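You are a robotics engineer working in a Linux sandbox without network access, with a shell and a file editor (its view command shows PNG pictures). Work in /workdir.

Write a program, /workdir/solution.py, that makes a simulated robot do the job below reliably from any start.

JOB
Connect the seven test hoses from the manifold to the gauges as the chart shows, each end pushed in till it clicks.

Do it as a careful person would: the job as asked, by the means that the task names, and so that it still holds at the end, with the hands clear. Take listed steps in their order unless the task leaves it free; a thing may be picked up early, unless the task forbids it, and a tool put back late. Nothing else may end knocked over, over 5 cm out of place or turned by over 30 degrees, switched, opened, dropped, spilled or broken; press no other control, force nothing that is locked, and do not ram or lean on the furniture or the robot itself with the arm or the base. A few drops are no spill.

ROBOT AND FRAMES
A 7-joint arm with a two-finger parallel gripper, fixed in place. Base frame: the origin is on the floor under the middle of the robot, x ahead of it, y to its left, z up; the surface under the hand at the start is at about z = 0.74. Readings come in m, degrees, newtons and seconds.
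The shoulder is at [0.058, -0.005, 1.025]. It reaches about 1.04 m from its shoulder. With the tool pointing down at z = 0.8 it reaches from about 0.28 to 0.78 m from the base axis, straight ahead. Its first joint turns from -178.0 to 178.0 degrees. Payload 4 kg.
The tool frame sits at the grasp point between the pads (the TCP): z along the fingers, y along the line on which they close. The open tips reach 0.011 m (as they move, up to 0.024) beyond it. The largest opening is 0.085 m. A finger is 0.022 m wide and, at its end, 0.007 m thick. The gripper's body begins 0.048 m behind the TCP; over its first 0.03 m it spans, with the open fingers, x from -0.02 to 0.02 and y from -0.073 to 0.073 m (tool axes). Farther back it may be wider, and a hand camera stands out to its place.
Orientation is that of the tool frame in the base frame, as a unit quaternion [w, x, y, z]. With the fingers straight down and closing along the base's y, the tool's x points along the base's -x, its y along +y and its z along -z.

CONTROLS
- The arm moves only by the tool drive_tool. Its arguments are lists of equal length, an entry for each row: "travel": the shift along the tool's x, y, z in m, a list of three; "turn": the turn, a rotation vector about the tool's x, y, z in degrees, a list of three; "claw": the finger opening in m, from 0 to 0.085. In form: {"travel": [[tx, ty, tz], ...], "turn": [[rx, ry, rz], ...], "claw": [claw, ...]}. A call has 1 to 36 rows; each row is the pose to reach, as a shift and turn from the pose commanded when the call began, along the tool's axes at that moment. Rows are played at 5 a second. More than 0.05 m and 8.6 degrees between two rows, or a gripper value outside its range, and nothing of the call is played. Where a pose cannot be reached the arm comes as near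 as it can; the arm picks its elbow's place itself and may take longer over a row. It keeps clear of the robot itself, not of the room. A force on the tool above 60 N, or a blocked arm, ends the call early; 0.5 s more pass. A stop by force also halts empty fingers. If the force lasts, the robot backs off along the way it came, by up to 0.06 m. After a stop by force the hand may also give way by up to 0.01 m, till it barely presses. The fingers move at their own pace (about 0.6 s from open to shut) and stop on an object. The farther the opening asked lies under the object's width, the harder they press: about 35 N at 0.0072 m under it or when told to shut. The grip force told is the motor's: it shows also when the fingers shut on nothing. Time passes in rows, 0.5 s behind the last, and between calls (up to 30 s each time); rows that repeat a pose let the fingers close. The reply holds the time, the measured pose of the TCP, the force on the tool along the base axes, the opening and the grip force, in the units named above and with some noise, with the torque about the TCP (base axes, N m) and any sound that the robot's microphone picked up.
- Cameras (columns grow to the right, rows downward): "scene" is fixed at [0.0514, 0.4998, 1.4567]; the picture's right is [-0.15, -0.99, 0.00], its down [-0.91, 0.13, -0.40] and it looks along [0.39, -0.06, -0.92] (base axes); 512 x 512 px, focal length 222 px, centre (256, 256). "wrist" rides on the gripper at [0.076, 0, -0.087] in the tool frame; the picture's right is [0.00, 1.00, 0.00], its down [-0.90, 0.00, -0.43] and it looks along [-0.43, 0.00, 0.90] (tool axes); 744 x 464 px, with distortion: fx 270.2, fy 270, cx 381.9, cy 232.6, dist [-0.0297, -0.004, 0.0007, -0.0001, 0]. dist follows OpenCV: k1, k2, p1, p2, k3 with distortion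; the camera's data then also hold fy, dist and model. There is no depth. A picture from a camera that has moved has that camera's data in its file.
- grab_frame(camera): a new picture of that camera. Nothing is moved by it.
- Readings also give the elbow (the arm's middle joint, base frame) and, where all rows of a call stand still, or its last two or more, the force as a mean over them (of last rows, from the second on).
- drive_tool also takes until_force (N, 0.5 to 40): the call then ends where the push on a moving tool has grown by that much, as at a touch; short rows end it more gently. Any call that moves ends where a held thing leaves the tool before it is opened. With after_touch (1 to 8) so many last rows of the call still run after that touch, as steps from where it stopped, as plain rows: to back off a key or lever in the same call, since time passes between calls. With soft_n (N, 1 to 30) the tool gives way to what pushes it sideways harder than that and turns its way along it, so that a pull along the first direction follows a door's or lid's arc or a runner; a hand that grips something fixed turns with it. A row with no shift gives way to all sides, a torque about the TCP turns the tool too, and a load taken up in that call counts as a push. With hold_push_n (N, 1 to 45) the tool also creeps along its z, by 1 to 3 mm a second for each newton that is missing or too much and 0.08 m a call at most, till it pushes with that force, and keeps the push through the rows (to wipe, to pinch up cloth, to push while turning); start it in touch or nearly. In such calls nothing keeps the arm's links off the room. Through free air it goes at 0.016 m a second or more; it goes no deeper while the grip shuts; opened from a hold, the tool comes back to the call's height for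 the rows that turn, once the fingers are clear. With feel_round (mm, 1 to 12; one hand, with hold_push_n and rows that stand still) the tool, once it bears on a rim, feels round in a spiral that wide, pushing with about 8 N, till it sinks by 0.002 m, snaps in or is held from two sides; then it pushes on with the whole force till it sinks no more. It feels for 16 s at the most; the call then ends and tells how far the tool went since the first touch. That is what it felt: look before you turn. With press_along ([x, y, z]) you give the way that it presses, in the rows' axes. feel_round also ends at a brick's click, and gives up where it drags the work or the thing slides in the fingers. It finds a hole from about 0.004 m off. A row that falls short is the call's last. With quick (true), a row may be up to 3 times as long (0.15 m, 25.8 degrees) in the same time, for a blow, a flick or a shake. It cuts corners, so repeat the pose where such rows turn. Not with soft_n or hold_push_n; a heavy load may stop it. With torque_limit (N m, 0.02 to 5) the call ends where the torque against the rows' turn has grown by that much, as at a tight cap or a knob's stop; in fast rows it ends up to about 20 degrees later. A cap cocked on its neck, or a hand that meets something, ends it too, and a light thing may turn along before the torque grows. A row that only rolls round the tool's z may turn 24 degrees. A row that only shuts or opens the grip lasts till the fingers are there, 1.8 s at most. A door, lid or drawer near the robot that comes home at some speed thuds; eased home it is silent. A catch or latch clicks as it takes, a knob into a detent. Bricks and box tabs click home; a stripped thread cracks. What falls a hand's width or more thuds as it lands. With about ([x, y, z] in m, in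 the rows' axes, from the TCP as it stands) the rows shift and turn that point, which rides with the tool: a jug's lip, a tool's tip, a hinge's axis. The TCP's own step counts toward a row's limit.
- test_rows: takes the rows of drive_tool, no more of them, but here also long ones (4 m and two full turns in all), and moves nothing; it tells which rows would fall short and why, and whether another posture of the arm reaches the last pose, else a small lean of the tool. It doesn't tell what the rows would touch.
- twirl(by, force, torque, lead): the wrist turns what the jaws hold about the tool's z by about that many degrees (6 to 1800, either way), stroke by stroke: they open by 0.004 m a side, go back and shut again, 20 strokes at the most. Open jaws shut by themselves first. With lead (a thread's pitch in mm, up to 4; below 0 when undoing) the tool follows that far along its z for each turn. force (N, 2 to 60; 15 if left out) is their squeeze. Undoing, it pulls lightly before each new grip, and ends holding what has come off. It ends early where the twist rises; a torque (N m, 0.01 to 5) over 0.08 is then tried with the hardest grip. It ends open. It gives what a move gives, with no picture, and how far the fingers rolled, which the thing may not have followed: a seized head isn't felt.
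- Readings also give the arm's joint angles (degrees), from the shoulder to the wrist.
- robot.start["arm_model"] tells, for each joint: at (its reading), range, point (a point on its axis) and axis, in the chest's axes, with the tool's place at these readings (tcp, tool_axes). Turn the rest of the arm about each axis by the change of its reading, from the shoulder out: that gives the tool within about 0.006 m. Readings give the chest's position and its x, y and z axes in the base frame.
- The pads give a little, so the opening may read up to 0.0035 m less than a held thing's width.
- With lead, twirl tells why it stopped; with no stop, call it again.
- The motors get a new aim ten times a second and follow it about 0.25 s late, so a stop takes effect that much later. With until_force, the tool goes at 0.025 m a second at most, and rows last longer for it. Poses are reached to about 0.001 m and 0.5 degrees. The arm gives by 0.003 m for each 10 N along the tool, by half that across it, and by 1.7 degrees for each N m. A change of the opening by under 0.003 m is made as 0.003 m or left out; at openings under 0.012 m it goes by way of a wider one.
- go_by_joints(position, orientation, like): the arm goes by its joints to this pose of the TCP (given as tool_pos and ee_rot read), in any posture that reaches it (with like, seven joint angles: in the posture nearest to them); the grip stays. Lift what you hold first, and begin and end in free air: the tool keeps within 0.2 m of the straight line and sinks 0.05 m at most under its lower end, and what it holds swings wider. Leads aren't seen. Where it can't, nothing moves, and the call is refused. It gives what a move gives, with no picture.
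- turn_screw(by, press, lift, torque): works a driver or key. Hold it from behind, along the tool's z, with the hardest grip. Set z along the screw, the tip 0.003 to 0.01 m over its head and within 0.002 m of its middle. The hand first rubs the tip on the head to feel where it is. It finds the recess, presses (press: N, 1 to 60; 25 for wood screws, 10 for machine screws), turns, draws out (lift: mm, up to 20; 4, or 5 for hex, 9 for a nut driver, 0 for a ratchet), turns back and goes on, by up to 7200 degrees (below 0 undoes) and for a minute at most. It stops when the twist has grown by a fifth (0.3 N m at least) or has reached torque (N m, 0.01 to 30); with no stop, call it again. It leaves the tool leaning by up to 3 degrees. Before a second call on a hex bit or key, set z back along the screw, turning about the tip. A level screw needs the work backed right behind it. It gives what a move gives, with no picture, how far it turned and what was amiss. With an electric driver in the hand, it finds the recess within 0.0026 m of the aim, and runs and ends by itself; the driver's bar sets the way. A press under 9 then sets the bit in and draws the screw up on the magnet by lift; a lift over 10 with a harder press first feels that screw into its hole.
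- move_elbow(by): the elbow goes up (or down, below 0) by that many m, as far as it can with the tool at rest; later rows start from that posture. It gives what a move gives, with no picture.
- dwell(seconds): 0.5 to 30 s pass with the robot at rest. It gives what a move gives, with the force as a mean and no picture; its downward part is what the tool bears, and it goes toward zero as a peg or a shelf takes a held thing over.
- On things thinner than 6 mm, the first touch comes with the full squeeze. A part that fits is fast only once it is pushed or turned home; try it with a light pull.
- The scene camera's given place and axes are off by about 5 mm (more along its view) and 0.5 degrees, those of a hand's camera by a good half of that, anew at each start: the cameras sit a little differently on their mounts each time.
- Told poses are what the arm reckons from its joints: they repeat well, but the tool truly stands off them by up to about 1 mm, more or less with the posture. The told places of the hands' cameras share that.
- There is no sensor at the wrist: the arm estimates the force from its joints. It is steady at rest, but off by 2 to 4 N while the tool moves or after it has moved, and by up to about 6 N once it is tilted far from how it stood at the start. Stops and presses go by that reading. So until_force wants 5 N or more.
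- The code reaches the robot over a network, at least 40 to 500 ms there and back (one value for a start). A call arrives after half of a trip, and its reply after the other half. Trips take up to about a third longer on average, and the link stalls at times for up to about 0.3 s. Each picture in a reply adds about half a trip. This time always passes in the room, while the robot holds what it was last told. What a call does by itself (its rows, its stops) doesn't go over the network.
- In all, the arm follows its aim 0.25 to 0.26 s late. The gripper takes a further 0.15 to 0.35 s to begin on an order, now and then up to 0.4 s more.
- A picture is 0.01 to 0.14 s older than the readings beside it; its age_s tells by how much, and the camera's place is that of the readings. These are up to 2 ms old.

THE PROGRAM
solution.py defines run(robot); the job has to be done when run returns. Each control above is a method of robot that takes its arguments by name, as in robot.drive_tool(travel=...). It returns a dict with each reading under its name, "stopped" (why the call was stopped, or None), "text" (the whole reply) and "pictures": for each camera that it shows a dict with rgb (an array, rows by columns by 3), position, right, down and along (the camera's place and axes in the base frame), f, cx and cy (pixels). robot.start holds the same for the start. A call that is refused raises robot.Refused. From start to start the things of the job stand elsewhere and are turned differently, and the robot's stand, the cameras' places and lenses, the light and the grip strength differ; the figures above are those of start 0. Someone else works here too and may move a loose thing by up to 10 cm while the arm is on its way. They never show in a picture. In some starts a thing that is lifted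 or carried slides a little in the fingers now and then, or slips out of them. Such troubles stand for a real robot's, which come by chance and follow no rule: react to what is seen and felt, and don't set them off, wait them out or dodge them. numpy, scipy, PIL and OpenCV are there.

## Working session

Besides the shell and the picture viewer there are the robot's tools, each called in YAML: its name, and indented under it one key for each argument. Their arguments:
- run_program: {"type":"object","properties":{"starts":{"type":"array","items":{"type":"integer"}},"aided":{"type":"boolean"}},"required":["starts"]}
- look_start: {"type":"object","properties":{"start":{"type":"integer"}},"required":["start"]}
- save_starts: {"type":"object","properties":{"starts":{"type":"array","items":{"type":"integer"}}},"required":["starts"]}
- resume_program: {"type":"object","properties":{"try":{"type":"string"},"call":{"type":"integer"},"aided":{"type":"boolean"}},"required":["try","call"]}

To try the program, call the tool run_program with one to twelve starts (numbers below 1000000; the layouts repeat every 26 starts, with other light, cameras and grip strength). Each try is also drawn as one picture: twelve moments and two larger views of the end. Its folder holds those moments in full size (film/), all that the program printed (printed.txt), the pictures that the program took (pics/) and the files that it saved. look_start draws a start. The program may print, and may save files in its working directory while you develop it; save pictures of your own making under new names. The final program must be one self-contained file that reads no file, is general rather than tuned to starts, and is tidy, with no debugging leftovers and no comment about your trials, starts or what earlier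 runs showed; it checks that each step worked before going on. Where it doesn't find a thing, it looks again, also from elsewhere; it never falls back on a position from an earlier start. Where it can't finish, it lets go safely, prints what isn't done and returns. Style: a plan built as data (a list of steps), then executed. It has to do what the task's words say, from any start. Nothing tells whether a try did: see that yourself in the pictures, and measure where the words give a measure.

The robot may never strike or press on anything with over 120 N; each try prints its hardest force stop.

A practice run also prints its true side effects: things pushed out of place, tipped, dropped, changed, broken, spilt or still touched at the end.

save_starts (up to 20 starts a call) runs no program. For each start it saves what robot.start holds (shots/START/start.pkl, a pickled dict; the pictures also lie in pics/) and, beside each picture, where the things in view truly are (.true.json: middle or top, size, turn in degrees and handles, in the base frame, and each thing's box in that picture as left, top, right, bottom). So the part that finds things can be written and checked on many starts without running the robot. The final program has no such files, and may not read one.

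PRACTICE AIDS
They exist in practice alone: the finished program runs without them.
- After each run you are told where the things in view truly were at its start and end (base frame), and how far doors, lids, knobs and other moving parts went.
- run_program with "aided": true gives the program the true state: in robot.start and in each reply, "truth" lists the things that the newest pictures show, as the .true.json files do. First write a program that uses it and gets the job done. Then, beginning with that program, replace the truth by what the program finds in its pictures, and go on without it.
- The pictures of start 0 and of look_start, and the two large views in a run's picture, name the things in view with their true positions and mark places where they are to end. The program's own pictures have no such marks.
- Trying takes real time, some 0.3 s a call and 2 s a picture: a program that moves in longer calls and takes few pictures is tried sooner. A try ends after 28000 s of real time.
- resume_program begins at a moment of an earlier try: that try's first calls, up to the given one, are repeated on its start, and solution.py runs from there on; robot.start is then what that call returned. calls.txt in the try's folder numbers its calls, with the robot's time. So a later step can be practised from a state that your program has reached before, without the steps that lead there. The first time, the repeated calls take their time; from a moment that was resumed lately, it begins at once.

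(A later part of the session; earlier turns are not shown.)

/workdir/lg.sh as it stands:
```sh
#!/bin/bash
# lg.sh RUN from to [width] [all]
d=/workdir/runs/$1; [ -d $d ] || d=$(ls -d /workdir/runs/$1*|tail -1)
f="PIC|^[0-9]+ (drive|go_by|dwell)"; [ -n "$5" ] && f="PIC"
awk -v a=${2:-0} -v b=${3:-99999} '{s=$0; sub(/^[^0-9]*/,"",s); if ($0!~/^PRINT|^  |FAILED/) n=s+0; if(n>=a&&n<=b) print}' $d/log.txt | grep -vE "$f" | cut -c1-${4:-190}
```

```bash
cd /workdir && cat src/k_job* && cat src/g_motion*
```

```text
# ---------------------------------------------------------------- the job

Step = namedtuple("Step", "title action tries")
ROUNDS = 10
TIME_LIMIT = 4200


def gauge_orders():
    """All orders of the hoses in which the gauges that are connected always stand in one unbroken run."""
    colours = sorted(CHART, key=lambda colour: ENDS[colour][1])
    orders = []
    for sides in product((0, -1), repeat=len(colours) - 1):
        rest = list(colours)
        orders.append(([rest.pop(side) for side in sides] + rest)[::-1])
    return orders


class Job:
    def __init__(self, robot):
        self.arm = Arm(robot)
        self.mover = Mover(self.arm)
        self.finder = Finder(self.mover)
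        self.hand = Plugger(self.mover)
        self.setbacks = 0
        self.doubtful = []

    @property
    def room(self):
        return self.mover.room

    def take(self, colour, bias):
        """Take a hose by a plug, or by the hose itself where that is better by more than the bias."""
        hand, pictures = self.hand, self.finder.locate(colour)
        choice = hand.plug_grasp(colour, self.setbacks)
        if choice.cost > bias:
            other = hand.hose_grasp(colour, self.setbacks)
            choice = other if other.cost + bias < choice.cost else choice
        if not np.isfinite(choice.cost):
            raise Setback(f"the {colour} hose cannot be taken")
        hand.pick(colour, choice, pictures, wary=self.setbacks % 2 == 0)

    def clear_way(self, colour):
        """Lay aside the hoses that hinder this one."""
        for other in self.room.hindering(colour) if not self.room.anchors(colour) else []:
            self.take(other, 1.5 - self.setbacks)
            self.hand.lay_down(aside=True)

    def connect(self, colour, ends):
        """Push plugs of a hose home till so many of its ends are seated. A hose that is held badly is laid down anew."""
        hand = self.hand
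        for moves in range(4):
            seated = len(self.room.anchors(colour))
            if seated >= ends:
                return
            self.take(colour, 2.5 + 3.5 * seated + 3 * moves if moves or self.setbacks % 3 < 2 else -3)
            if hand.holds_well(1.3 + moves):
                hand.plug_in(22 + min(self.setbacks, 3), self.setbacks)
            else:
                hand.lay_down(chance=3 * (moves + self.setbacks))
        if len(self.room.anchors(colour)) < ends:
            raise Setback(f"no plug of the {colour} hose can be taken")

    def inspect(self):
        self.doubtful = self.finder.doubtful_plugs() if self.room.seated else []

    def press_doubtful(self):
        """Press home those plugs that do not seem to be all the way in."""
        for port in np.roll(self.doubtful, self.setbacks).tolist():
            if port in self.room.seated:
                self.hand.press_again(port, 3 * self.setbacks)
            self.doubtful.remove(port)

    def recover(self):
        """Get the hand free and into the open after a setback."""
        arm, hand = self.arm, self.hand
        with suppress(Setback):
            if hand.held and hand.along is None and arm.opening > 0.006 and arm.claw == 0:
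                arm.aim = arm.pose
                hand.lay_down()
        with suppress(Setback):
            hand.give_up() if hand.held else hand.let_go()
        with suppress(Setback):
            if self.room:
                self.mover.rise(0.25)

    def retire(self):
        """Take the hand up and away from the hoses."""
        if not self.mover.view(self.room.bench.world([0, -0.05, 0.45]), self.room.bench.ports, self.room.bench.ey):
            raise Setback("there is no clear way up")

    def unconnected(self):
        return [colour for colour in CHART if not self.room or len(self.room.anchors(colour)) < 2]

    def preparation(self):
        return [Step("find the bench", self.finder.find_bench, 4),
                Step("find the hoses", partial(self.finder.survey, CHART), 2)]

    def connections(self):
        """The steps for all hoses, in the order that needs the fewest of them laid aside. Each skips what is done."""
        hindering = {colour: self.room.hindering(colour) for colour in CHART}
        order = min(gauge_orders(), key=lambda order: len(
            {other for k, colour in enumerate(order) for other in hindering[colour] if other in order[k:]}))
        steps = [Step("find the plugs that came out", self.finder.find_pulled_plugs, 1)]
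        for colour in order:
            steps += [Step(f"clear the way for the {colour} hose", partial(self.clear_way, colour), 2),
                      Step(f"plug in one end of the {colour} hose", partial(self.connect, colour, 1), 6),
                      Step(f"plug in both ends of the {colour} hose", partial(self.connect, colour, 2), 8)]
        return steps + [Step("look at the plugs", self.inspect, 2),
                        Step("press doubtful plugs home", self.press_doubtful, 3),
                        Step("draw the hand back", self.retire, 3)]

    def perform(self, step):
        """Try a step till it has worked, a plug has come out or the time is up. Tells whether it has worked."""
        for self.setbacks in range(step.tries):
            if self.arm.reply["time"] > TIME_LIMIT:
                break
            try:
                step.action()
                return True
            except Setback as setback:
                print(f"{step.title}: {setback}")
                self.recover()
            if self.arm.pops:
                break
        return False

    def work_through(self, plan):
        """Perform the steps in their order, and begin again while a plug has come out or a hose is left."""
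        for _ in range(ROUNDS):
            for step in plan:
                self.perform(step)
                if self.arm.pops:
                    break
            if not self.arm.pops and not self.unconnected():
                return

    def report(self):
        for colour in self.unconnected():
            print(f"Not done: the {colour} hose does not join port {CHART[colour][0]} to gauge {CHART[colour][1]}.")
        for port in self.doubtful:
            print(f"Not done: the plug in port {PORTS[port]} may not be all the way in.")
        if self.arm.pops:
            print("Not done: a plug has come out of its port.")


def run(robot):
    job = Job(robot)
    if all(job.perform(step) for step in job.preparation()):
        job.work_through(job.connections())
    job.report()
# ---------------------------------------------------------------- moving about the bench

SNAG = 11  # a pull (N) that tells of a hose being caught, well short of drawing a plug out


def tilted(facing, tilt, roll=0.0):
    """Tool axes with x toward facing, the fingers tipped that way by tilt and sideways by roll (radians)."""
    tilt, roll = np.asarray(tilt)[..., None], np.asarray(roll)[..., None]
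    down = np.sin(roll) * np.cross(UP, facing) - np.cos(roll) * UP
    return frame(np.sin(tilt) * facing + np.cos(tilt) * down, facing)


class Mover:
    """Chooses poses and ways for the hand that the arm can reach and that are clear of the room."""

    def __init__(self, arm):
        self.arm, self.room = arm, None
        self.random = np.random.default_rng(0)
        arm.move(claw=READY)
        self.sight = arm.look()

    def postures(self, poses):
        """Postures for tool poses, with a cost that is infinite out of reach and high near a limit."""
        q, reached = self.arm.joints.solve(poses.p, poses.R)
        _, _, swivel, elbow, twist, wrist, roll = abs(np.degrees(q)).T
        strain = (over(30, wrist) + over(wrist, 103) + over(30, elbow) + over(elbow, 130) + over(roll, 160)
                  + over(swivel, 15) / 5 + over(twist, 130)) / 15
        return q, np.where(reached, strain, np.inf)

    def inward(self, place):
        return unit((self.arm.joints.points[0] - place) * [1, 1, 0])

    def travel(self, goal, carried=None):
        """Go to a pose by the joints, by way of raised poses where the direct way is not clear."""
        arm, hoses = self.arm, self.room.others(carried)
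        ends = [shifted(pose, rise * UP + over(rise, 0.1) * self.inward(pose.p) * (self.reach(pose) > 0.62))
                for pose in (arm.pose, goal) for rise in ((0.0, 0.04, 0.08, 0.13) if carried else (0.0, 0.06, 0.13, 0.22))]
        q, strain = self.postures(stacked(ends))
        q[0], strain[0] = arm.posture, 0
        routes = [list(dict.fromkeys([0, out, 4 + back, 4])) for out in range(4) for back in range(4)]
        best = (-np.inf, None)
        for route in sorted(routes, key=lambda stops: (len(stops), sum(k % 4 for k in stops))):
            if np.isfinite(strain[route]).all():
                path = np.vstack([np.linspace(q[a], q[b], 25) for a, b in zip(route, route[1:])])
                solid, *soft = self.room.gaps(Pose(*arm.joints.forward(path)[:2]), arm.opening, hoses)
                soft = np.min(soft, 0)
                margin = min(solid.min() - min(0.03, 0.8 * solid[0], 0.8 * solid[-1]),
                             0.1 * (soft.min() - min(0.025, soft[0] - 0.003, soft[-1] - 0.003)), 0)
                best = max(best, (margin, route), key=lambda option: option[0])
                if margin == 0:
                    break
        if best[0] < -0.005:
            raise Setback("there is no clear way to a pose")
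        for k in best[1][1:]:
            arm.swing(ends[k], q[k])

    def edge(self, shift, spread, chance, count=80):
        """Feel a way that is clear of solids to a pose about a shift away. Tells whether the hand got there."""
        arm, random, size = self.arm, self.random, np.linspace(0, 1, count)[:, None]
        stray = spread * size * (random.normal(0, 1, (count, 3)) + self.inward(arm.aim.p) * (not chance))
        veer = 0.35 * size * random.normal(0, 1, (count, 3))
        way = [Pose(arm.aim.p + share * (shift + stray), Rotation.from_rotvec(share * veer).as_matrix() @ arm.aim.R)
               for share in np.linspace(0, 1, 7)]
        solid = np.array([self.room.gaps(poses, arm.opening, [])[0] for poses in way])
        q, strain = self.postures(way[-1])
        cost = (strain + size[:, 0] + chance * random.random(count) + 50 * over(self.reach(way[-1]), 0.71)
                + 2000 * over(min(solid[0, 0], 0.004), solid.min(0)) + 0.3 * abs(q - arm.posture).max(1))
        if not np.isfinite(cost.min()):
            raise Setback("there is no way for the hand to get clear")
        try:
            return not arm.venture(between(arm.aim, pick_out(way[-1], cost.argmin()), 0.035, 6.5), SNAG)
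        except Shortfall:
            return False

    def rise(self, height):
        """Take the empty hand up to a height over the table. Where a hose has caught on it, it feels for another way."""
        arm = self.arm
        for _ in range(8):
            lift = TABLE + height - arm.aim.p[2]
            if lift < 0.01 or self.edge(lift * UP, 0.2 * lift, 0):
                return
            self.edge(-0.04 * unit(arm.aim.R[:, 2] * [1, 1, 0]), 0.05, 20)
        raise Setback("the hand is caught in a hose")

    def step_aside(self, degrees):
        """Take the hand to where it started, and from there round the robot by an angle."""
        start, about = read_pose(self.arm.robot.start), turn(UP, degrees)
        pose = Pose(about @ start.p, about @ start.R)
        self.arm.swing(pose, self.postures(stacked([pose]))[0][0])

    def reach(self, poses):
        """How far the wrist is from the shoulder."""
        return np.linalg.norm(poses.p - 0.31 * poses.R[..., 2] - self.arm.joints.points[1], axis=-1)

    def view(self, spot, region, facing=None, tilt=0.175, leeway=0.03, count=500):
        """Take a picture of a region's points with the hand camera as near as can be to a spot."""
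        arm, random = self.arm, self.random
        facing = arm.pose.R[:, 0] if facing is None else facing
        veer = random.normal(0, 1, count) * random.choice([0.1, 0.5, 1.5], count)
        axes = tilted(heading(np.arctan2(facing[1], facing[0]) + veer), tilt + random.uniform(-0.525, 0.525, count),
                      random.normal(0, 0.25, count))
        inward = self.inward(spot)
        beyond = over(np.linalg.norm(spot - arm.joints.points[0]), 0.72)
        stray = random.normal(0, leeway, (count, 3)) + random.exponential(leeway, (count, 1)) * (inward + UP / 2)
        stray = 2 * random.random((count, 1)) ** 2 * stray + random.uniform(0, 1.5 * beyond, (count, 1)) * inward
        poses = Pose(spot + stray - axes @ arm.eye.p, axes)
        local = (region - poses.p[:, None]) @ axes
        uv = self.sight.project(self.sight.tool.p + local @ self.sight.tool.R.T)
        hidden = 1 - np.mean([self.sight.shows(uv + [0, down]) for down in (-20, 0, 20)], (0, 2))
        solid, *soft = self.room.gaps(poses, READY, self.room.others(None))
        cost = (8 * hidden + np.linalg.norm(stray, axis=1) / leeway / 2 + abs(veer) + 2 * (1 + axes[:, 2, 2])
                + np.linalg.norm(uv.mean(1) - self.sight.centre + [0, 90], axis=1) / 300)
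        cost[(solid < 0.025) | (np.min(soft, 0) < 0.025) | (self.reach(poses) > 0.72)] = np.inf
        order = np.argsort(cost)[:200]
        q, strain = self.postures(pick_out(poses, order))
        cost = cost[order] + strain + 0.3 * abs(q - arm.posture).max(1)
        for k in np.argsort(cost)[:4]:
            if np.isfinite(cost[k]):
                try:
                    self.travel(pick_out(poses, order[k]))
                    return arm.look()
                except Setback:
                    continue
        return None

    def views(self, spots, region, facing=None):
        """Pictures from those of the spots that can be reached."""
        pictures = [self.view(spot, region, facing) for spot in spots]
        return [picture for picture in pictures if picture]
```

```bash
cd /workdir && cat src/b_arm* | sed -n 60,230p; cat src/e2_grasp*
```

```text
            drift[:, 2] = 0.3 * (swivel - q[:, 2]) * (k < 14)
            for _ in range(2):
                rest = error - np.einsum("nj,njk->nk", drift, J)
                gram = J.transpose(0, 2, 1) @ J + 2e-4 * np.eye(6)
                step = drift + (J @ np.linalg.solve(gram, rest[..., None]))[..., 0]
                free = ~(((q <= low) & (step < 0)) | ((q >= high) & (step > 0)))
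                J, drift = J * free[..., None], drift * free
            q = q + step * np.minimum(1, 0.4 / np.maximum(abs(step).max(1, keepdims=True), 1e-9))
        return q, (np.linalg.norm(error, axis=1) < 0.002) & (abs(q[:, 2] - swivel) < np.radians(50)) & (self.mast_gap(q) > 0)


class Arm:
    """Moves the tool through poses given in the base frame and takes pictures."""

    def __init__(self, robot):
        self.robot = robot
        self.joints = Kinematics(robot.start)
        self.reply = robot.start
        self.aim = read_pose(robot.start)
        self.claw = 0.085
        self.clicks = self.pops = 0
        self.mount = np.zeros(6)
        self.balance = np.ones(3, np.float32)
        self.eyes = []
        self._note_eye(Picture(robot.start["pictures"]["wrist"]))

    @property
    def pose(self):
        return read_pose(self.reply)

    @property
    def posture(self):
        return np.radians(self.reply["joint angles"])

    @property
    def easy_posture(self):
        """The posture that the arm would take by choice where it is, since its elbow drifts as it follows rows."""
        (q,), (reached,) = self.joints.solve(*stacked([self.aim]))
        q[6] += 2 * np.pi * np.round((self.posture[6] - q[6]) / (2 * np.pi))
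        return q if reached and abs(q - self.posture).max() < np.radians(110) else self.posture

    @property
    def force(self):
        return np.array(self.reply.get("mean force", self.reply["wrist_force"]))

    @property
    def opening(self):
        return self.reply["opening"]

    def _listen(self, reply):
        sounds = " ".join(line for line in reply["text"].splitlines() if line.startswith("heard"))
        self.clicks += "snap" in sounds or "click" in sounds
        self.pops += sounds.count("pop")
        if "pop" in sounds:
            self.aim = self.pose
            raise Setback("a plug was pulled out of its port")

    def _note(self, reply):
        self.reply = reply
        self._listen(reply)

    def _note_eye(self, picture):
        """Keep the hand camera's told pose in the tool frame, as a median over the pictures."""
        tool = self.pose
        self.eyes.append(np.c_[tool.R.T @ picture.told.R, tool.R.T @ (picture.told.p - tool.p)])
        eye = np.median(self.eyes, 0)
        self.eye = Pose(eye[:, 3], Rotation.from_matrix(eye[:, :3]).as_matrix())

    def _drive(self, rows, force=None):
        """Play rows, perhaps only till the hand meets a force. Tells whether it did."""
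        start, guard = self.aim, {"until_force": force} if force else {}
        self._note(self.robot.drive_tool(
            travel=[(start.R.T @ (row.p - start.p)).tolist() for row in rows],
            turn=[Rotation.from_matrix(start.R.T @ row.R).as_rotvec(degrees=True).tolist() for row in rows],
            claw=[self.claw] * len(rows), **guard))
        stopped, short = self.reply["stopped"] or "", "out of reach" in self.reply["text"]
        self.aim = self.pose if stopped or short else rows[-1]
        if short:
            raise Shortfall("the hand fell short")
        if stopped and "as was asked" not in stopped:
            raise Setback("the hand was stopped")
        return bool(stopped)

    def move(self, *poses, claw=None, step=0.03, degrees=7.0, rest=0):
        """Go straight through the poses."""
        if claw is not None:
            self.claw = float(claw)
        rows = through(self.aim, poses or [self.aim], step, degrees)
        rows += rows[-1:] * rest
        for first in range(0, len(rows), 20):
            self._drive(rows[first:first + 20])

    def feel(self, shift, force, step):
        """Go straight by a shift, or till the hand meets something. Tells whether it did."""
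        start = self.aim
        met = self._drive(between(start, shifted(start, shift), max(step, np.linalg.norm(shift) / 30)), force)
        if met:
            self.aim = shifted(start, unit(shift) * dot(self.pose.p - start.p, unit(shift)))
        return met

    def venture(self, rows, force):
        """Play rows, but turn back where the hand is held back by about a force. Tells whether it was."""
        start = self.aim
        held_back = self._drive(rows, force) or bool(force and np.linalg.norm(self.force) > 0.75 * force)
        if held_back:
            reached = np.argmin([np.linalg.norm(row.p - self.aim.p) + 0.1 * np.linalg.norm(row.R - self.aim.R) for row in rows])
            with suppress(Shortfall):
                self.move(*rows[:reached][::-1], start, step=0.048, degrees=8.3)
        return held_back

    def _joint_way(self, pose, postures, shares):
        """Poses at shares of the way to a pose, on which the joints turn evenly from one posture to another."""
        shares = np.r_[0, shares, 1][:, None]
        blend = np.hstack([1 - shares, shares])
        p, R = self.joints.forward(blend @ postures)[:2]
        errors = Rotation.from_matrix([self.aim.R @ R[0].T, pose.R @ R[-1].T]).as_rotvec()
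        p, R = p + blend @ [self.aim.p - p[0], pose.p - p[-1]], Rotation.from_rotvec(blend @ errors).as_matrix() @ R
        return [Pose(*row) for row in zip(p, R)][1:-1]

    def glide(self, pose, posture, force=None):
        """Venture to a pose as the joints would, so gently that a hanging hose is not set swinging."""
        postures = np.array([self.easy_posture, posture])
        steps = len(through(self.aim, self._joint_way(pose, postures, [0.25, 0.5, 0.75, 1]), 0.035, 6.5))
        if steps > 22:
            return (self.glide(*self._joint_way(pose, postures, [0.5]), postures.mean(0), force)
                    or self.glide(pose, posture, force))
        speeds = np.convolve(np.ones(steps), np.convolve(*np.ones((2, 1 if force else SWING_ROWS))))
        way = self._joint_way(pose, postures, np.cumsum(speeds) / speeds.sum())
        try:
            return self.venture(through(self.aim, way, 0.048, 8.3), force)
        except Shortfall:
            self.swing(pose, posture)
            return False

    def swing(self, pose, posture):
        """Go to a pose in free air by the joints."""
        x, y, z, w = Rotation.from_matrix(pose.R).as_quat()
        try:
            self._note(self.robot.go_by_joints(position=pose.p.tolist(), orientation=[w, x, y, z],
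                                               like=np.degrees(posture).tolist()))
        except self.robot.Refused:
            if min(pose.p[2], self.aim.p[2]) < TABLE + 0.14:
                raise Setback("the arm found no way to a pose") from None
            self.move(pose)
        self.aim = pose
        if self.reply["stopped"] or np.linalg.norm(self.pose.p - pose.p) > 0.005:
            self.aim = self.pose
            raise Setback("the arm was stopped on its way")

    def wait(self, seconds):
        self._note(self.robot.dwell(seconds=seconds))

    def look(self, camera="wrist"):
        reply = self.robot.grab_frame(camera=camera)
        self._listen(reply)
        picture = Picture(reply["pictures"][camera])
        if camera == "wrist":
            self._note_eye(picture)
            axes = picture.told.R @ self.eye.R.T
            picture.tool = Pose(picture.told.p - axes @ self.eye.p, axes)
            picture.rgb *= self.balance
            picture.remount(self.mount)
            picture.hide_fingers(self.opening)
        return picture


# ---------------------------------------------------------------- grasps

Grasp = namedtuple("Grasp", "tilt roll depth claw flip")
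READY = 0.03
FINGERTIP = 0.0244
PAD = np.array([-0.006, 0, 0.021])
SQUARE = Grasp(np.radians(56), 0, 0, 0.028, 1)


def grasp_pose(plug, grasp):
    """The tool pose that takes a plug by its hexagon, leaning back over the hose. Either may be arrays.

    The depth tells how far the gripping point of the pads lies past the plug's axis.
    """
    tilt, roll, depth, _, flip = (np.asarray(value, float)[..., None] for value in grasp)
    side, up = across(plug.way)
    normal = np.cos(roll) * up + np.sin(roll) * side
    axes = frame(np.sin(tilt) * plug.way - np.cos(tilt) * normal, flip * (np.cos(tilt) * plug.way + np.sin(tilt) * normal))
    return Pose(plug.centre - depth * normal - axes @ PAD, axes)


def settled(plug):
    """A plug that seems to lie flat on the table, laid exactly so."""
    if abs(plug.way[2]) > 0.1 or plug.centre[2] > TABLE + 0.0105:
        return plug
    return Plug(at_height(plug.centre, 0.0075), unit(plug.way * [1, 1, 0]), plug.score)


def in_tool(plug, tool):
    return Plug(tool.R.T @ (plug.centre - tool.p), tool.R.T @ plug.way, plug.score)


def in_base(held, tool):
    return Plug(tool.p + (tool.R @ held.centre[..., None])[..., 0], (tool.R @ held.way[..., None])[..., 0], held.score)


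def tip_of(plug):
    return plug.centre + 0.025 * plug.way


def holding(held, tip, way, lean):
    """The tool pose that puts a held plug's tip at a place, pointing one way, with the hand on the side of lean."""
    axes = frame(way, lean) @ frame(held.way, -UP).T
    return Pose(tip - axes @ tip_of(held), axes)


def pushing_grip():
    """A plug in the tool frame when the fingers are shut on its ferrule, their corners behind the hexagon."""
    way = np.array([np.sin(np.radians(40)), 0, np.cos(np.radians(40))])
    return Plug(np.array([0.011, 0, FINGERTIP]) + 0.012 * way, way, 1.0)
```

```bash
cd /workdir && ./lg.sh 037_start54 180 202 190 all; echo ------; ./lg.sh 037_start73 585 603 190 all; cat dev/t_ins.py | head -60
```

```text
180 drive 367.9 2 q [11, 46, -25, 104, 46, 74, 14] (39.3 1.8 88.1) F [2.7, -2.8, 3.9] o 0.0083 29.5   
< 180 push 0.1s False depth 16.7 T(27.9 3.8 66.0) tilt 18
181 drive 369.6 2 q [11, 46, -25, 104, 47, 74, 13] (39.1 2.3 87.2) F [3.04, -2.04, 1.55] o 0.0245 0.2   
182 drive 370.5 2 q [7, 44, -27, 107, 46, 67, 16] (27.7 4.2 75.4) F [4.0, -1.3, -0.1] o 0.0245 0.1   
183 drive 372.0 2 q [7, 44, -27, 107, 46, 67, 16] (27.9 4.3 75.4) F [3.88, -1.07, -0.17] o 0.0169 30.2   
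184 drive 373.8 6 q [6, 41, -28, 106, 44, 69, 19] (28.4 4.6 101.2) F [4.0, -1.0, -2.3] o 0.0169 29.7   
185 drive 375.8 7 q [7, 41, -28, 109, 44, 67, 16] (28.0 -10.3 92.3) F [4.8, -0.5, 0.1] o 0.0169 29.8   
186 drive 377.5 5 q [7, 42, -28, 109, 45, 66, 15] (28.0 -9.9 83.4) F [4.0, -1.3, 0.7] o 0.0169 30.4   
187 drive 380.2 11 q [6, 45, -27, 101, 45, 69, 20] (28.7 31.5 83.2) F [3.2, -0.5, -1.6] o 0.0169 29.8   
< 187 sweep 0.0s 
188 drive 381.9 5 q [6, 40, -29, 105, 43, 71, 20] (28.7 3.8 113.5) F [4.7, -1.4, -0.9] o 0.0169 30.2   
189 drive 383.2 4 q [6, 42, -28, 106, 45, 69, 18] (29.0 4.1 93.5) F [3.89, -2.28, 0.13] o 0.0169 29.7   
< 190 fit_held 0.2s [-5.6 -0.1 24.8] pitch 30.0 yaw -1.6 0.55 from [-7.5 -0.2 21.9] pitch 32.1 yaw 0.6 0.57 T(25.9 4.8 85.0) tilt 14 tool[6.8 0.7 5.5] M(46.2 0.5 75.2)
< 190 port_shift 0.0s 0.0 -0.1 n3
191 drive 384.6 2 q [5, 41, -28, 107, 44, 66, 15] (27.7 4.5 92.8) F [2.7, -0.9, -0.2] o 0.0169 30.1   
192 drive 385.8 3 q [5, 41, -28, 107, 44, 66, 15] (27.8 4.4 92.9) F [2.71, -0.99, 0.06] o 0.0169 29.8   
193 drive 388.6 11 q [6, 42, -27, 108, 45, 64, 13] (28.4 3.8 79.6) F [2.9, -0.8, 0.3] o 0.0169 29.7   
< 193 enter 0.2s depth 6.1 [-5.6 -0.2 24.8] pitch 30.0 yaw -1.6 0.55 T(24.9 4.8 71.0) tilt 12 tool[ 7.4 -0.   5.7]
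194 drive 389.8 3 q [6, 42, -27, 108, 45, 64, 13] (28.3 3.8 79.8) F [2.92, -0.86, 0.53] o 0.0166 30.2   
195 drive 391.2 4 q [6, 42, -27, 108, 45, 64, 13] (27.4 3.4 75.7) F [3.67, -0.69, 1.62] o 0.0166 29.8   
196 drive 391.9 1 q [6, 42, -27, 108, 46, 64, 13] (28.5 4.0 75.7) F [3.2, -0.5, 0.9] o 0.0166 29.7   
< 196 push 0.0s False depth 10.0 T(24.9 4.8 68.0) tilt 12
197 drive 393.3 2 q [6, 42, -27, 108, 46, 64, 13] (28.5 4.0 75.7) F [3.17, -0.46, 1.12] o 0.022 0.1   
198 drive 394.5 3 q [12, 45, -25, 104, 46, 74, 14] (38.2 1.4 97.4) F [4.8, -0.3, -1.2] o 0.022 0.1   
199 drive 395.9 2 q [12, 45, -25, 104, 46, 74, 14] (38.1 1.5 97.4) F [4.73, -0.2, -1.37] o 0.0011 28.8   
< 199 seat SETBACK the plug did not stay in port E
< 199 insert SETBACK the plug did not stay in port E
200 drive 397.5 5 q [11, 42, -26, 104, 45, 76, 16] (37.7 1.4 117.5) F [4.2, -0.9, -2.3] o 0.0011 28.7   
PRINT plug in both ends of the white hose: the plug did not stay in port E
201 drive 399.1 2 q [11, 42, -26, 104, 45, 76, 16] (37.8 1.4 117.6) F [4.08, -0.94, -2.17] o 0.0299 0.0   
< 201 give_up 0.0s 
!202 drive 405.0 4 q [8, 29, -30, 96, 39, 92, 29] (37.8 1.1 250.6) F [3.8, -0.7, -1.2] o 0.0299 0.0  ['heard: thud'] 
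< 202 recover 0.0s 
------
585 drive 1632.8 12 q [39, 30, -32, 100, -51, 35, -94] (-212.7 -17.7 276.3) F [2.1, 0.1, 0.4] o 0.0152 33.3   
586 drive 1636.7 15 q [8, 40, -55, 121, -85, 12, -38] (-80.7 -13.7 207.4) F [0.9, 0.4, 1.7] o 0.0152 33.9   
587 drive 1640.2 14 q [-2, 51, -44, 128, -96, 20, -4] (25.0 -40.3 116.3) F [0.6, 1.0, 0.6] o 0.0152 33.9   
588 drive 1642.2 4 q [0, 55, -39, 128, -104, 23, 5] (24.5 -40.1 86.1) F [0.9, -0.3, 2.4] o 0.0152 34.1   
589 drive 1645.3 6 q [11, 54, -38, 125, -116, 24, 9] (-26.7 -10.5 86.6) F [1.1, 0.0, 1.7] o 0.0152 33.8   
590 drive 1646.6 3 q [11, 54, -38, 125, -116, 24, 9] (-26.6 -10.5 86.5) F [1.17, -0.02, 1.72] o 0.0152 33.1   
< 591 fit_held 0.2s [-5.2 -0.1 21.9] pitch 54.2 yaw -1.0 0.36 from [-6.5  0.4 20.9] pitch 55.0 yaw 0.1 0.86 T(-39.4 -2.5 88.0) tilt 75 tool[-9.  -0.6 10.6] M(-45.7 0.5 78.4)
< 591 port_shift 0.0s -0.0 0.6 n5
592 drive 1648.0 1 q [11, 55, -37, 125, -117, 25, 9] (-26.2 -10.1 81.7) F [0.8, 0.2, 1.2] o 0.0152 33.8   
593 drive 1649.3 3 q [11, 55, -37, 125, -117, 25, 9] (-26.1 -9.9 82.0) F [0.9, 0.3, 1.3] o 0.0152 33.8   
594 drive 1652.2 11 q [12, 56, -35, 125, -118, 26, 12] (-26.5 -10.0 68.6) F [1.0, -1.3, 3.3] o 0.0152 33.7   
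< 594 enter 0.3s depth 6.8 [-5.2  0.5 21.9] pitch 54.2 yaw -1.0 0.36 T(-38.7 -1.8 70.0) tilt 75 tool[-9.6 -0.8 11.2]
595 drive 1653.5 3 q [12, 56, -35, 125, -118, 26, 12] (-26.4 -10.0 68.6) F [1.06, -1.32, 3.25] o 0.0152 33.9   
596 drive 1655.0 4 q [13, 57, -35, 125, -119, 27, 13] (-26.3 -9.9 65.3) F [0.99, -1.31, 4.54] o 0.0152 34.5   
597 drive 1655.9 1 q [13, 57, -35, 125, -119, 27, 13] (-26.2 -10.0 65.2) F [1.0, -0.8, 5.1] o 0.0152 33.4   
< 597 push 0.0s False depth 10.2 T(-38.7 -1.8 67.0) tilt 75
598 drive 1657.4 2 q [13, 57, -35, 125, -118, 26, 12] (-26.2 -10.0 65.4) F [0.99, -0.66, 3.97] o 0.0221 0.1   
599 drive 1659.0 4 q [13, 49, -50, 119, -116, -2, -2] (-38.2 -4.0 97.3) F [0.7, 0.2, 0.2] o 0.0221 0.4   
600 drive 1661.1 2 q [13, 49, -50, 119, -116, -2, -2] (-38.1 -4.0 97.0) F [0.53, 0.32, 0.58] o 0.0 32.3   
< 600 seat SETBACK the plug did not stay in port C
< 600 insert SETBACK the plug did not stay in port C
601 drive 1662.8 5 q [9, 50, -57, 118, -117, -7, -1] (-37.4 -3.9 116.9) F [1.9, -1.1, -1.4] o 0.0 32.4   
PRINT plug in one end of the yellow hose: the plug did not stay in port C
602 drive 1664.3 2 q [9, 50, -57, 118, -117, -7, -1] (-37.6 -3.8 116.9) F [1.75, -0.83, -1.35] o 0.0301 0.1   
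< 602 give_up 0.0s 
603 drive 1670.3 4 q [-2, 48, -85, 110, -133, -33, 7] (-37.6 -4.3 249.7) F [1.2, 0.4, -0.1] o 0.0301 0.2   
< 603 recover 0.0s 
import re,sys,glob
tot=0
for d in sorted(glob.glob('/workdir/runs/03[346]_start*')):
    cur=None
    for l in open(d+'/log.txt'):
        m=re.match(r'< (\d+) (first_port|lean_toward) \S+ (\w+) lean (\S+)',l)
        if m:
            if cur and (cur[1].count('F')>1 or 's' in cur[1] or '!' in cur[1]): print(d[-11:],cur[0],cur[1])
            cur=[f'{m[1]} {m[3]} {m[4]}','']; tot+=1
        elif cur:
            m=re.match(r'< (\d+) push \S+ (\w)\w+ depth (\S+)',l)
            if m: cur[1]+=f' {m[2]}{float(m[3]):.0f}'
            if re.match(r'< \d+ sweep',l): cur[1]+=' s'
            m=re.match(r'< (\d+) enter \S+ depth',l)
            if m: cur[1]+=' e@'+m[1]
            m=re.match(r'< \d+ insert SETBACK (.*)',l)
            if m: cur[1]+=' !'+m[1][9:]
    if cur and (cur[1].count('F')>1 or 's' in cur[1] or '!' in cur[1]): print(d[-11:],cur[0],cur[1])
print(tot)
```

```bash
cd /workdir && grep -n "def T\|def true\|tilt" dev/watches.py dev/hooks.py | head -20; ./lg.sh 037_start54 140 182 170 all
```

```text
dev/watches.py:3:def TH(P=None):
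dev/watches.py:6:    return ' '.join('T%s tilt %s tool%s'%(LL(np.array(t['centre'])),t.get('tilt'),(P.R.T@(t['centre']-P.p)*1000).round(1)) for t in T)
dev/hooks.py:35:                LOG.append(dict(kind='move',call=CALLS[0],n=n,time=r['time'],q=r['joint angles'],pose=tuple(read_pose(r)),F=r.get('mean force',r['wrist_force']),o=r['opening'],truth=[(t['name'],t['centre'],t.get('tilt')) for t in r.get('truth') or [] if 'hose' in t['name']]))
dev/hooks.py:46:def TT(colour,near=None,r=0.08):
dev/hooks.py:49:    return ' '.join('T%s tilt %s'%(LL(np.array(t['centre'])),t.get('tilt')) for t in T if np.linalg.norm(t['centre']-near)<r)
dev/hooks.py:87:def GG(c): return 'none' if c.handle is None else 'cost %.1f %s tilt %.0f roll %.0f depth %.1f claw %.0f flip %d'%(c.cost,PL(c.handle),np.degrees(c.grasp.tilt),np.degrees(c.grasp.roll),c.grasp.depth*1000,c.grasp.claw*1000,c.grasp.flip)
140 drive 317.8 3 q [11, 45, -25, 104, 46, 75, 14] (37.2 2.0 99.0) F [2.07, 1.28, 23.41] o 0.0086 30.1   
141 drive 319.0 3 q [12, 45, -25, 104, 46, 75, 14] (36.6 1.4 98.9) F [2.32, 0.12, 20.5] o 0.0086 29.8   
142 drive 320.2 3 q [12, 45, -25, 104, 46, 75, 14] (35.8 1.4 98.4) F [1.89, -0.33, 22.81] o 0.0086 29.4   
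143 drive 321.6 4 q [11, 45, -25, 104, 46, 75, 14] (37.3 1.6 98.5) F [2.31, 2.16, 20.85] o 0.0086 29.8   
144 drive 322.8 3 q [11, 45, -25, 105, 46, 74, 14] (40.4 0.8 97.6) F [2.3, 1.71, 21.47] o 0.0086 29.9   
145 drive 323.9 3 q [11, 45, -25, 104, 46, 74, 14] (39.5 -0.0 97.3) F [2.84, -0.9, 21.71] o 0.0086 30.1   
146 drive 325.1 3 q [12, 45, -25, 104, 46, 75, 14] (38.1 -0.4 96.9) F [3.48, -2.74, 21.34] o 0.0086 29.7   
147 drive 326.4 3 q [12, 45, -25, 104, 46, 75, 14] (37.9 1.3 97.0) F [0.71, -1.36, 22.27] o 0.0086 29.1   
148 drive 327.6 3 q [11, 45, -25, 104, 46, 75, 15] (38.1 2.3 97.0) F [-0.88, -0.68, 22.13] o 0.0086 30.0   
149 drive 329.0 4 q [12, 45, -25, 104, 46, 75, 14] (36.8 2.0 96.8) F [0.82, -4.61, 20.72] o 0.0086 29.9   
150 drive 330.2 3 q [12, 46, -25, 103, 46, 76, 14] (35.2 2.1 96.8) F [1.75, -7.03, 20.25] o 0.0086 29.5   
151 drive 331.4 3 q [13, 46, -25, 103, 46, 76, 14] (34.1 2.6 96.9) F [1.64, -7.32, 22.59] o 0.0086 29.9   
152 drive 333.0 5 q [12, 45, -25, 104, 46, 75, 14] (35.3 2.1 96.5) F [3.2, -0.18, 23.17] o 0.0086 29.6   
153 drive 334.3 4 q [11, 45, -25, 105, 46, 74, 14] (41.2 0.6 95.7) F [4.87, 1.38, 19.94] o 0.0086 29.5   
154 drive 335.5 3 q [11, 45, -25, 105, 46, 74, 14] (42.6 0.5 95.0) F [4.04, 1.07, 20.74] o 0.0086 29.9   
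155 drive 336.5 2 q [11, 45, -25, 104, 46, 74, 14] (39.5 2.1 95.3) F [3.7, -1.9, 2.2] o 0.0086 29.7   
< 155 push 0.1s False depth 9.4 T(33.9 2.8 67.0) tilt 2
156 drive 337.9 2 q [12, 45, -25, 104, 46, 74, 14] (38.8 2.4 94.5) F [4.25, -1.66, 1.31] o 0.0223 0.4   
157 drive 338.7 1 q [11, 45, -25, 104, 46, 75, 15] (38.8 2.2 98.9) F [3.8, -0.4, -1.8] o 0.0223 0.0   
158 drive 340.1 2 q [11, 45, -25, 104, 46, 75, 15] (38.8 2.2 98.9) F [3.9, -0.41, -1.66] o 0.0086 29.6   
159 drive 341.3 3 q [11, 45, -25, 104, 46, 75, 15] (38.8 2.2 98.9) F [3.86, -0.41, -1.68] o 0.0086 30.3   
160 drive 342.7 4 q [12, 45, -25, 104, 46, 75, 14] (37.9 1.6 95.6) F [4.17, -1.11, 3.12] o 0.0086 29.6   
161 drive 344.1 4 q [12, 45, -25, 104, 46, 74, 14] (37.9 1.3 95.4) F [3.82, -0.66, 11.83] o 0.0086 30.0   
162 drive 345.4 4 q [12, 45, -25, 104, 46, 74, 14] (37.5 1.6 94.7) F [3.11, -0.56, 20.63] o 0.0086 29.9   
163 drive 346.6 3 q [12, 45, -25, 104, 46, 75, 14] (36.9 1.6 94.5) F [2.79, -2.23, 21.38] o 0.0086 30.0   
164 drive 347.8 3 q [12, 45, -24, 104, 46, 75, 14] (36.0 1.5 94.4) F [3.4, -3.57, 20.98] o 0.0086 29.6   
165 drive 349.2 4 q [12, 45, -25, 104, 46, 74, 14] (37.2 1.4 94.3) F [2.59, -0.22, 22.26] o 0.0086 29.1   
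166 drive 350.4 3 q [12, 45, -25, 105, 46, 74, 14] (40.2 1.3 93.4) F [3.66, -0.33, 21.34] o 0.0086 29.4   
167 drive 351.6 3 q [12, 45, -24, 105, 46, 74, 14] (39.7 0.4 93.4) F [4.07, -2.97, 22.3] o 0.0083 30.1   
168 drive 352.8 3 q [12, 45, -24, 105, 46, 74, 13] (38.8 -0.1 93.2) F [5.16, -4.01, 21.47] o 0.0083 30.0   
169 drive 354.0 3 q [12, 45, -24, 104, 46, 74, 13] (37.9 -0.2 93.0) F [4.74, -5.05, 23.76] o 0.0083 29.7   
170 drive 355.2 3 q [12, 45, -24, 104, 46, 74, 14] (37.7 0.5 93.0) F [2.15, -3.75, 21.76] o 0.0083 29.6   
171 drive 356.4 3 q [12, 45, -24, 104, 46, 74, 14] (37.9 1.9 93.0) F [-0.55, -2.34, 21.98] o 0.0086 29.8   
172 drive 357.8 4 q [13, 46, -24, 103, 46, 75, 14] (36.5 2.3 93.1) F [0.74, -6.86, 21.86] o 0.0083 29.6   
173 drive 358.9 3 q [13, 46, -24, 103, 46, 75, 14] (33.4 3.1 93.0) F [0.84, -6.3, 20.68] o 0.0083 29.7   
174 drive 360.1 3 q [13, 46, -24, 103, 46, 75, 13] (33.1 2.8 92.9) F [2.05, -5.82, 22.5] o 0.0083 29.8   
175 drive 361.7 5 q [12, 45, -24, 104, 46, 74, 14] (35.5 1.8 92.4) F [4.15, 0.77, 21.93] o 0.0083 29.7   
176 drive 363.1 4 q [12, 45, -24, 105, 46, 73, 13] (43.1 -0.0 90.0) F [5.14, -1.49, 15.99] o 0.0083 29.3   
177 drive 364.5 4 q [11, 45, -24, 105, 47, 73, 13] (45.3 -0.1 88.4) F [3.71, -4.18, 19.9] o 0.0083 29.5   
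178 drive 365.7 3 q [12, 45, -24, 105, 47, 73, 13] (43.6 -0.2 87.7) F [3.1, -5.41, 22.29] o 0.0083 30.2   
179 drive 366.9 3 q [11, 46, -25, 105, 47, 74, 13] (42.6 0.3 87.8) F [1.67, -6.27, 21.0] o 0.0083 29.5   
180 drive 367.9 2 q [11, 46, -25, 104, 46, 74, 14] (39.3 1.8 88.1) F [2.7, -2.8, 3.9] o 0.0083 29.5   
< 180 push 0.1s False depth 16.7 T(27.9 3.8 66.0) tilt 18
181 drive 369.6 2 q [11, 46, -25, 104, 47, 74, 13] (39.1 2.3 87.2) F [3.04, -2.04, 1.55] o 0.0245 0.2   
182 drive 370.5 2 q [7, 44, -27, 107, 46, 67, 16] (27.7 4.2 75.4) F [4.0, -1.3, -0.1] o 0.0245 0.1   
```

```bash
cd /workdir && ./lg.sh 037_start54 112 140 190 all; grep PIC runs/037_start54/log.txt | head -30 | tr '\n' ' '; cat dev/v_pics.py; sed -n 1,8p dev/watches.py
```

```text
112 drive 280.6 7 q [15, 51, -25, 101, 48, 79, 12] (26.4 3.2 78.3) F [3.9, -0.7, 1.1] o 0.0151 30.0 stopped in row 4: the force on the tool changed by as much as was asked; the commanded pos
113 drive 281.8 3 q [15, 50, -24, 101, 48, 79, 12] (28.3 4.2 79.3) F [3.5, -0.5, -1.5] o 0.0151 30.2   
114 drive 283.3 7 q [15, 51, -24, 101, 48, 79, 12] (27.8 4.0 78.3) F [2.4, 0.1, -0.9] o 0.0151 29.9 stopped in row 5: the force on the tool changed by as much as was asked; the commanded pos
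115 drive 284.5 3 q [16, 50, -24, 101, 47, 79, 12] (25.7 3.0 79.0) F [3.6, -0.9, -1.3] o 0.0151 29.6   
116 drive 285.9 7 q [16, 51, -24, 101, 47, 79, 11] (24.9 2.5 78.2) F [3.8, -1.1, -0.2] o 0.0151 29.7 stopped in row 4: the force on the tool changed by as much as was asked; the commanded po
117 drive 287.1 3 q [15, 50, -24, 101, 47, 79, 12] (27.3 2.5 79.5) F [3.9, -0.9, -0.3] o 0.0151 29.7   
118 drive 288.7 7 q [16, 50, -24, 101, 47, 78, 12] (27.1 1.9 78.3) F [4.5, -0.7, 1.6] o 0.0151 29.8 stopped in row 5: the force on the tool changed by as much as was asked; the commanded pos
119 drive 289.6 1 q [15, 50, -24, 101, 47, 79, 12] (27.5 1.8 83.9) F [4.7, -0.7, -1.2] o 0.0151 30.2   
120 drive 291.0 3 q [16, 49, -24, 101, 47, 80, 12] (25.9 2.1 90.0) F [3.27, -0.64, -2.17] o 0.0151 29.9   
< 121 fit_held 0.2s [-6.5 -0.1 21.2] pitch 32.1 yaw 0.6 0.57 from [-5.9  0.5 22. ] pitch 45.1 yaw 0.3 0.75 T(47.9 -1.1 79.0) tilt 12 tool[-8.5  0.9 23.5] M(44.7 -1.6 79.2)
< 121 port_shift 0.0s 0.0 -0.1 n2
122 drive 292.8 4 q [6, 42, -29, 107, 46, 68, 17] (29.1 3.7 90.0) F [3.8, -1.4, 0.0] o 0.0151 29.5   
123 drive 293.9 3 q [6, 42, -29, 106, 45, 68, 17] (28.6 4.0 91.1) F [3.4, -1.1, -0.6] o 0.0151 30.0   
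124 drive 296.3 13 q [6, 43, -28, 107, 46, 67, 17] (29.0 3.5 83.2) F [2.4, -0.9, 1.8] o 0.0151 29.2 stopped in row 9: the force on the tool changed by as much as was asked; the commanded pos
125 drive 297.5 3 q [6, 43, -28, 107, 46, 67, 17] (30.5 3.2 83.2) F [3.2, 0.0, 0.8] o 0.0151 29.7   
126 drive 298.8 7 q [6, 43, -28, 107, 46, 67, 17] (30.2 3.2 83.1) F [2.8, -0.7, 1.7] o 0.0151 30.3 stopped in row 4: the force on the tool changed by as much as was asked; the commanded pose
127 drive 300.0 3 q [6, 43, -28, 107, 46, 68, 17] (27.8 3.7 83.1) F [3.4, -1.7, 0.7] o 0.0151 29.9   
128 drive 301.9 7 q [7, 43, -28, 107, 46, 67, 16] (27.1 3.7 80.7) F [3.8, -1.2, 2.9] o 0.0151 29.2 stopped in row 7: the force on the tool changed by as much as was asked; the commanded pose
129 drive 303.9 7 q [7, 44, -28, 107, 46, 67, 16] (27.2 3.7 77.3) F [1.8, 0.6, 8.6] o 0.0151 29.7   
< 129 enter 0.6s depth 4.3 [-7.5 -0.2 21.9] pitch 32.1 yaw 0.6 0.57 T(45.9 0.9 61.0) tilt 3 tool[-7.4  0.3 23.9]
130 drive 305.1 3 q [7, 44, -28, 107, 46, 67, 16] (27.2 3.7 77.3) F [2.63, 0.55, 4.72] o 0.0151 30.0   
131 drive 306.5 4 q [7, 44, -28, 107, 46, 67, 16] (27.1 3.6 76.8) F [3.33, 0.74, 10.35] o 0.0151 29.7   
132 drive 307.7 3 q [7, 44, -28, 107, 46, 67, 16] (27.0 3.8 75.9) F [2.47, 0.73, 15.57] o 0.0151 30.2   
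133 drive 308.5 1 q [7, 44, -28, 107, 46, 67, 16] (27.2 3.9 76.0) F [2.5, -0.1, 4.4] o 0.0151 29.3   
< 133 push 0.0s False depth 5.6 T(45.9 0.9 60.0) tilt 3
134 drive 309.9 2 q [7, 44, -28, 107, 46, 66, 16] (28.1 4.3 74.9) F [2.91, -1.39, 1.47] o 0.022 0.1   
135 drive 311.0 3 q [11, 44, -25, 104, 46, 74, 14] (38.7 1.6 99.1) F [4.2, 0.0, -1.2] o 0.022 0.1   
136 drive 312.4 2 q [11, 45, -25, 104, 46, 75, 15] (38.6 1.6 99.3) F [4.24, 0.58, -0.41] o 0.0086 30.0   
137 drive 313.8 3 q [11, 45, -25, 104, 46, 75, 15] (38.5 1.6 99.3) F [4.12, 0.76, 0.03] o 0.0086 29.6   
138 drive 315.2 4 q [11, 45, -25, 104, 46, 75, 15] (38.4 1.7 99.2) F [3.21, 0.79, 8.98] o 0.0086 29.9   
139 drive 316.6 4 q [11, 45, -25, 104, 46, 75, 15] (37.4 2.0 99.1) F [2.75, 0.23, 18.72] o 0.0086 29.9   
140 drive 317.8 3 q [11, 45, -25, 104, 46, 75, 14] (37.2 2.0 99.0) F [2.07, 1.28, 23.41] o 0.0086 30.1   
2 PIC wrist 3 PIC scene 5 PIC wrist 7 PIC wrist 9 PIC wrist 11 PIC wrist 13 PIC wrist 15 PIC wrist 17 PIC wrist 19 PIC wrist 21 PIC wrist 23 PIC wrist 25 PIC wrist 27 PIC wrist 29 PIC wrist 31 PIC wrist 33 PIC wrist 35 PIC wrist 37 PIC wrist 39 PIC wrist 53 PIC wrist 75 PIC wrist 77 PIC wrist 79 PIC wrist 94 PIC wrist 121 PIC wrist 190 PIC wrist 204 PIC wrist 206 PIC wrist 209 PIC wrist # v_pics.py RUN cols scale idx...
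exec(open('/workdir/dev/common.py').read())
R=Run(sys.argv[1]); ims=[]
for i in sys.argv[4:]:
    p=R.pic(int(i)); im=cv2.resize(u8(p),None,fx=float(sys.argv[3]),fy=float(sys.argv[3]),interpolation=cv2.INTER_AREA); cv2.putText(im,i,(5,20),0,0.7,(255,0,255),2); ims.append(im)
save('m',grid(ims,int(sys.argv[2])))
watch('find_hose'); watch('calibrate',say=lambda r,*a:str(r[1]*1000)); watch('follow_hose'); watch('free_ends',Finder,lambda r,s,P,c,p:' || '.join('%.2f sn%.2f %s'%(end_rating(h),h.seen.mean(),' '.join(PL(q) for q in h.plugs)) for h in r))
watch('fit_held',say=lambda r,*a:HH(r)+' from '+HH(a[1])+' '+TH(a[0].tool)+' M'+LL(in_base(r,a[0].tool).centre))
def TH(P=None):
    j=JOB[0]; P=P or j.arm.pose
    T=[t for t in (j.arm.robot.truth or []) if t['name']==f'{j.hand.colour} hose plug' and np.linalg.norm(t['centre']-P.p)<0.05]
    return ' '.join('T%s tilt %s tool%s'%(LL(np.array(t['centre'])),t.get('tilt'),(P.R.T@(t['centre']-P.p)*1000).round(1)) for t in T)
watch('survey',Finder,lambda r,*a:''.join('\n     %s %s'%(c,HO(h)) for c,h in r.items()))
watch('locate',Finder,lambda r,s,c:'%s %d pics %s %s'%(c,len(r),HO(s.room.hoses[c]),TT(c,r=9)),keep=True)
```

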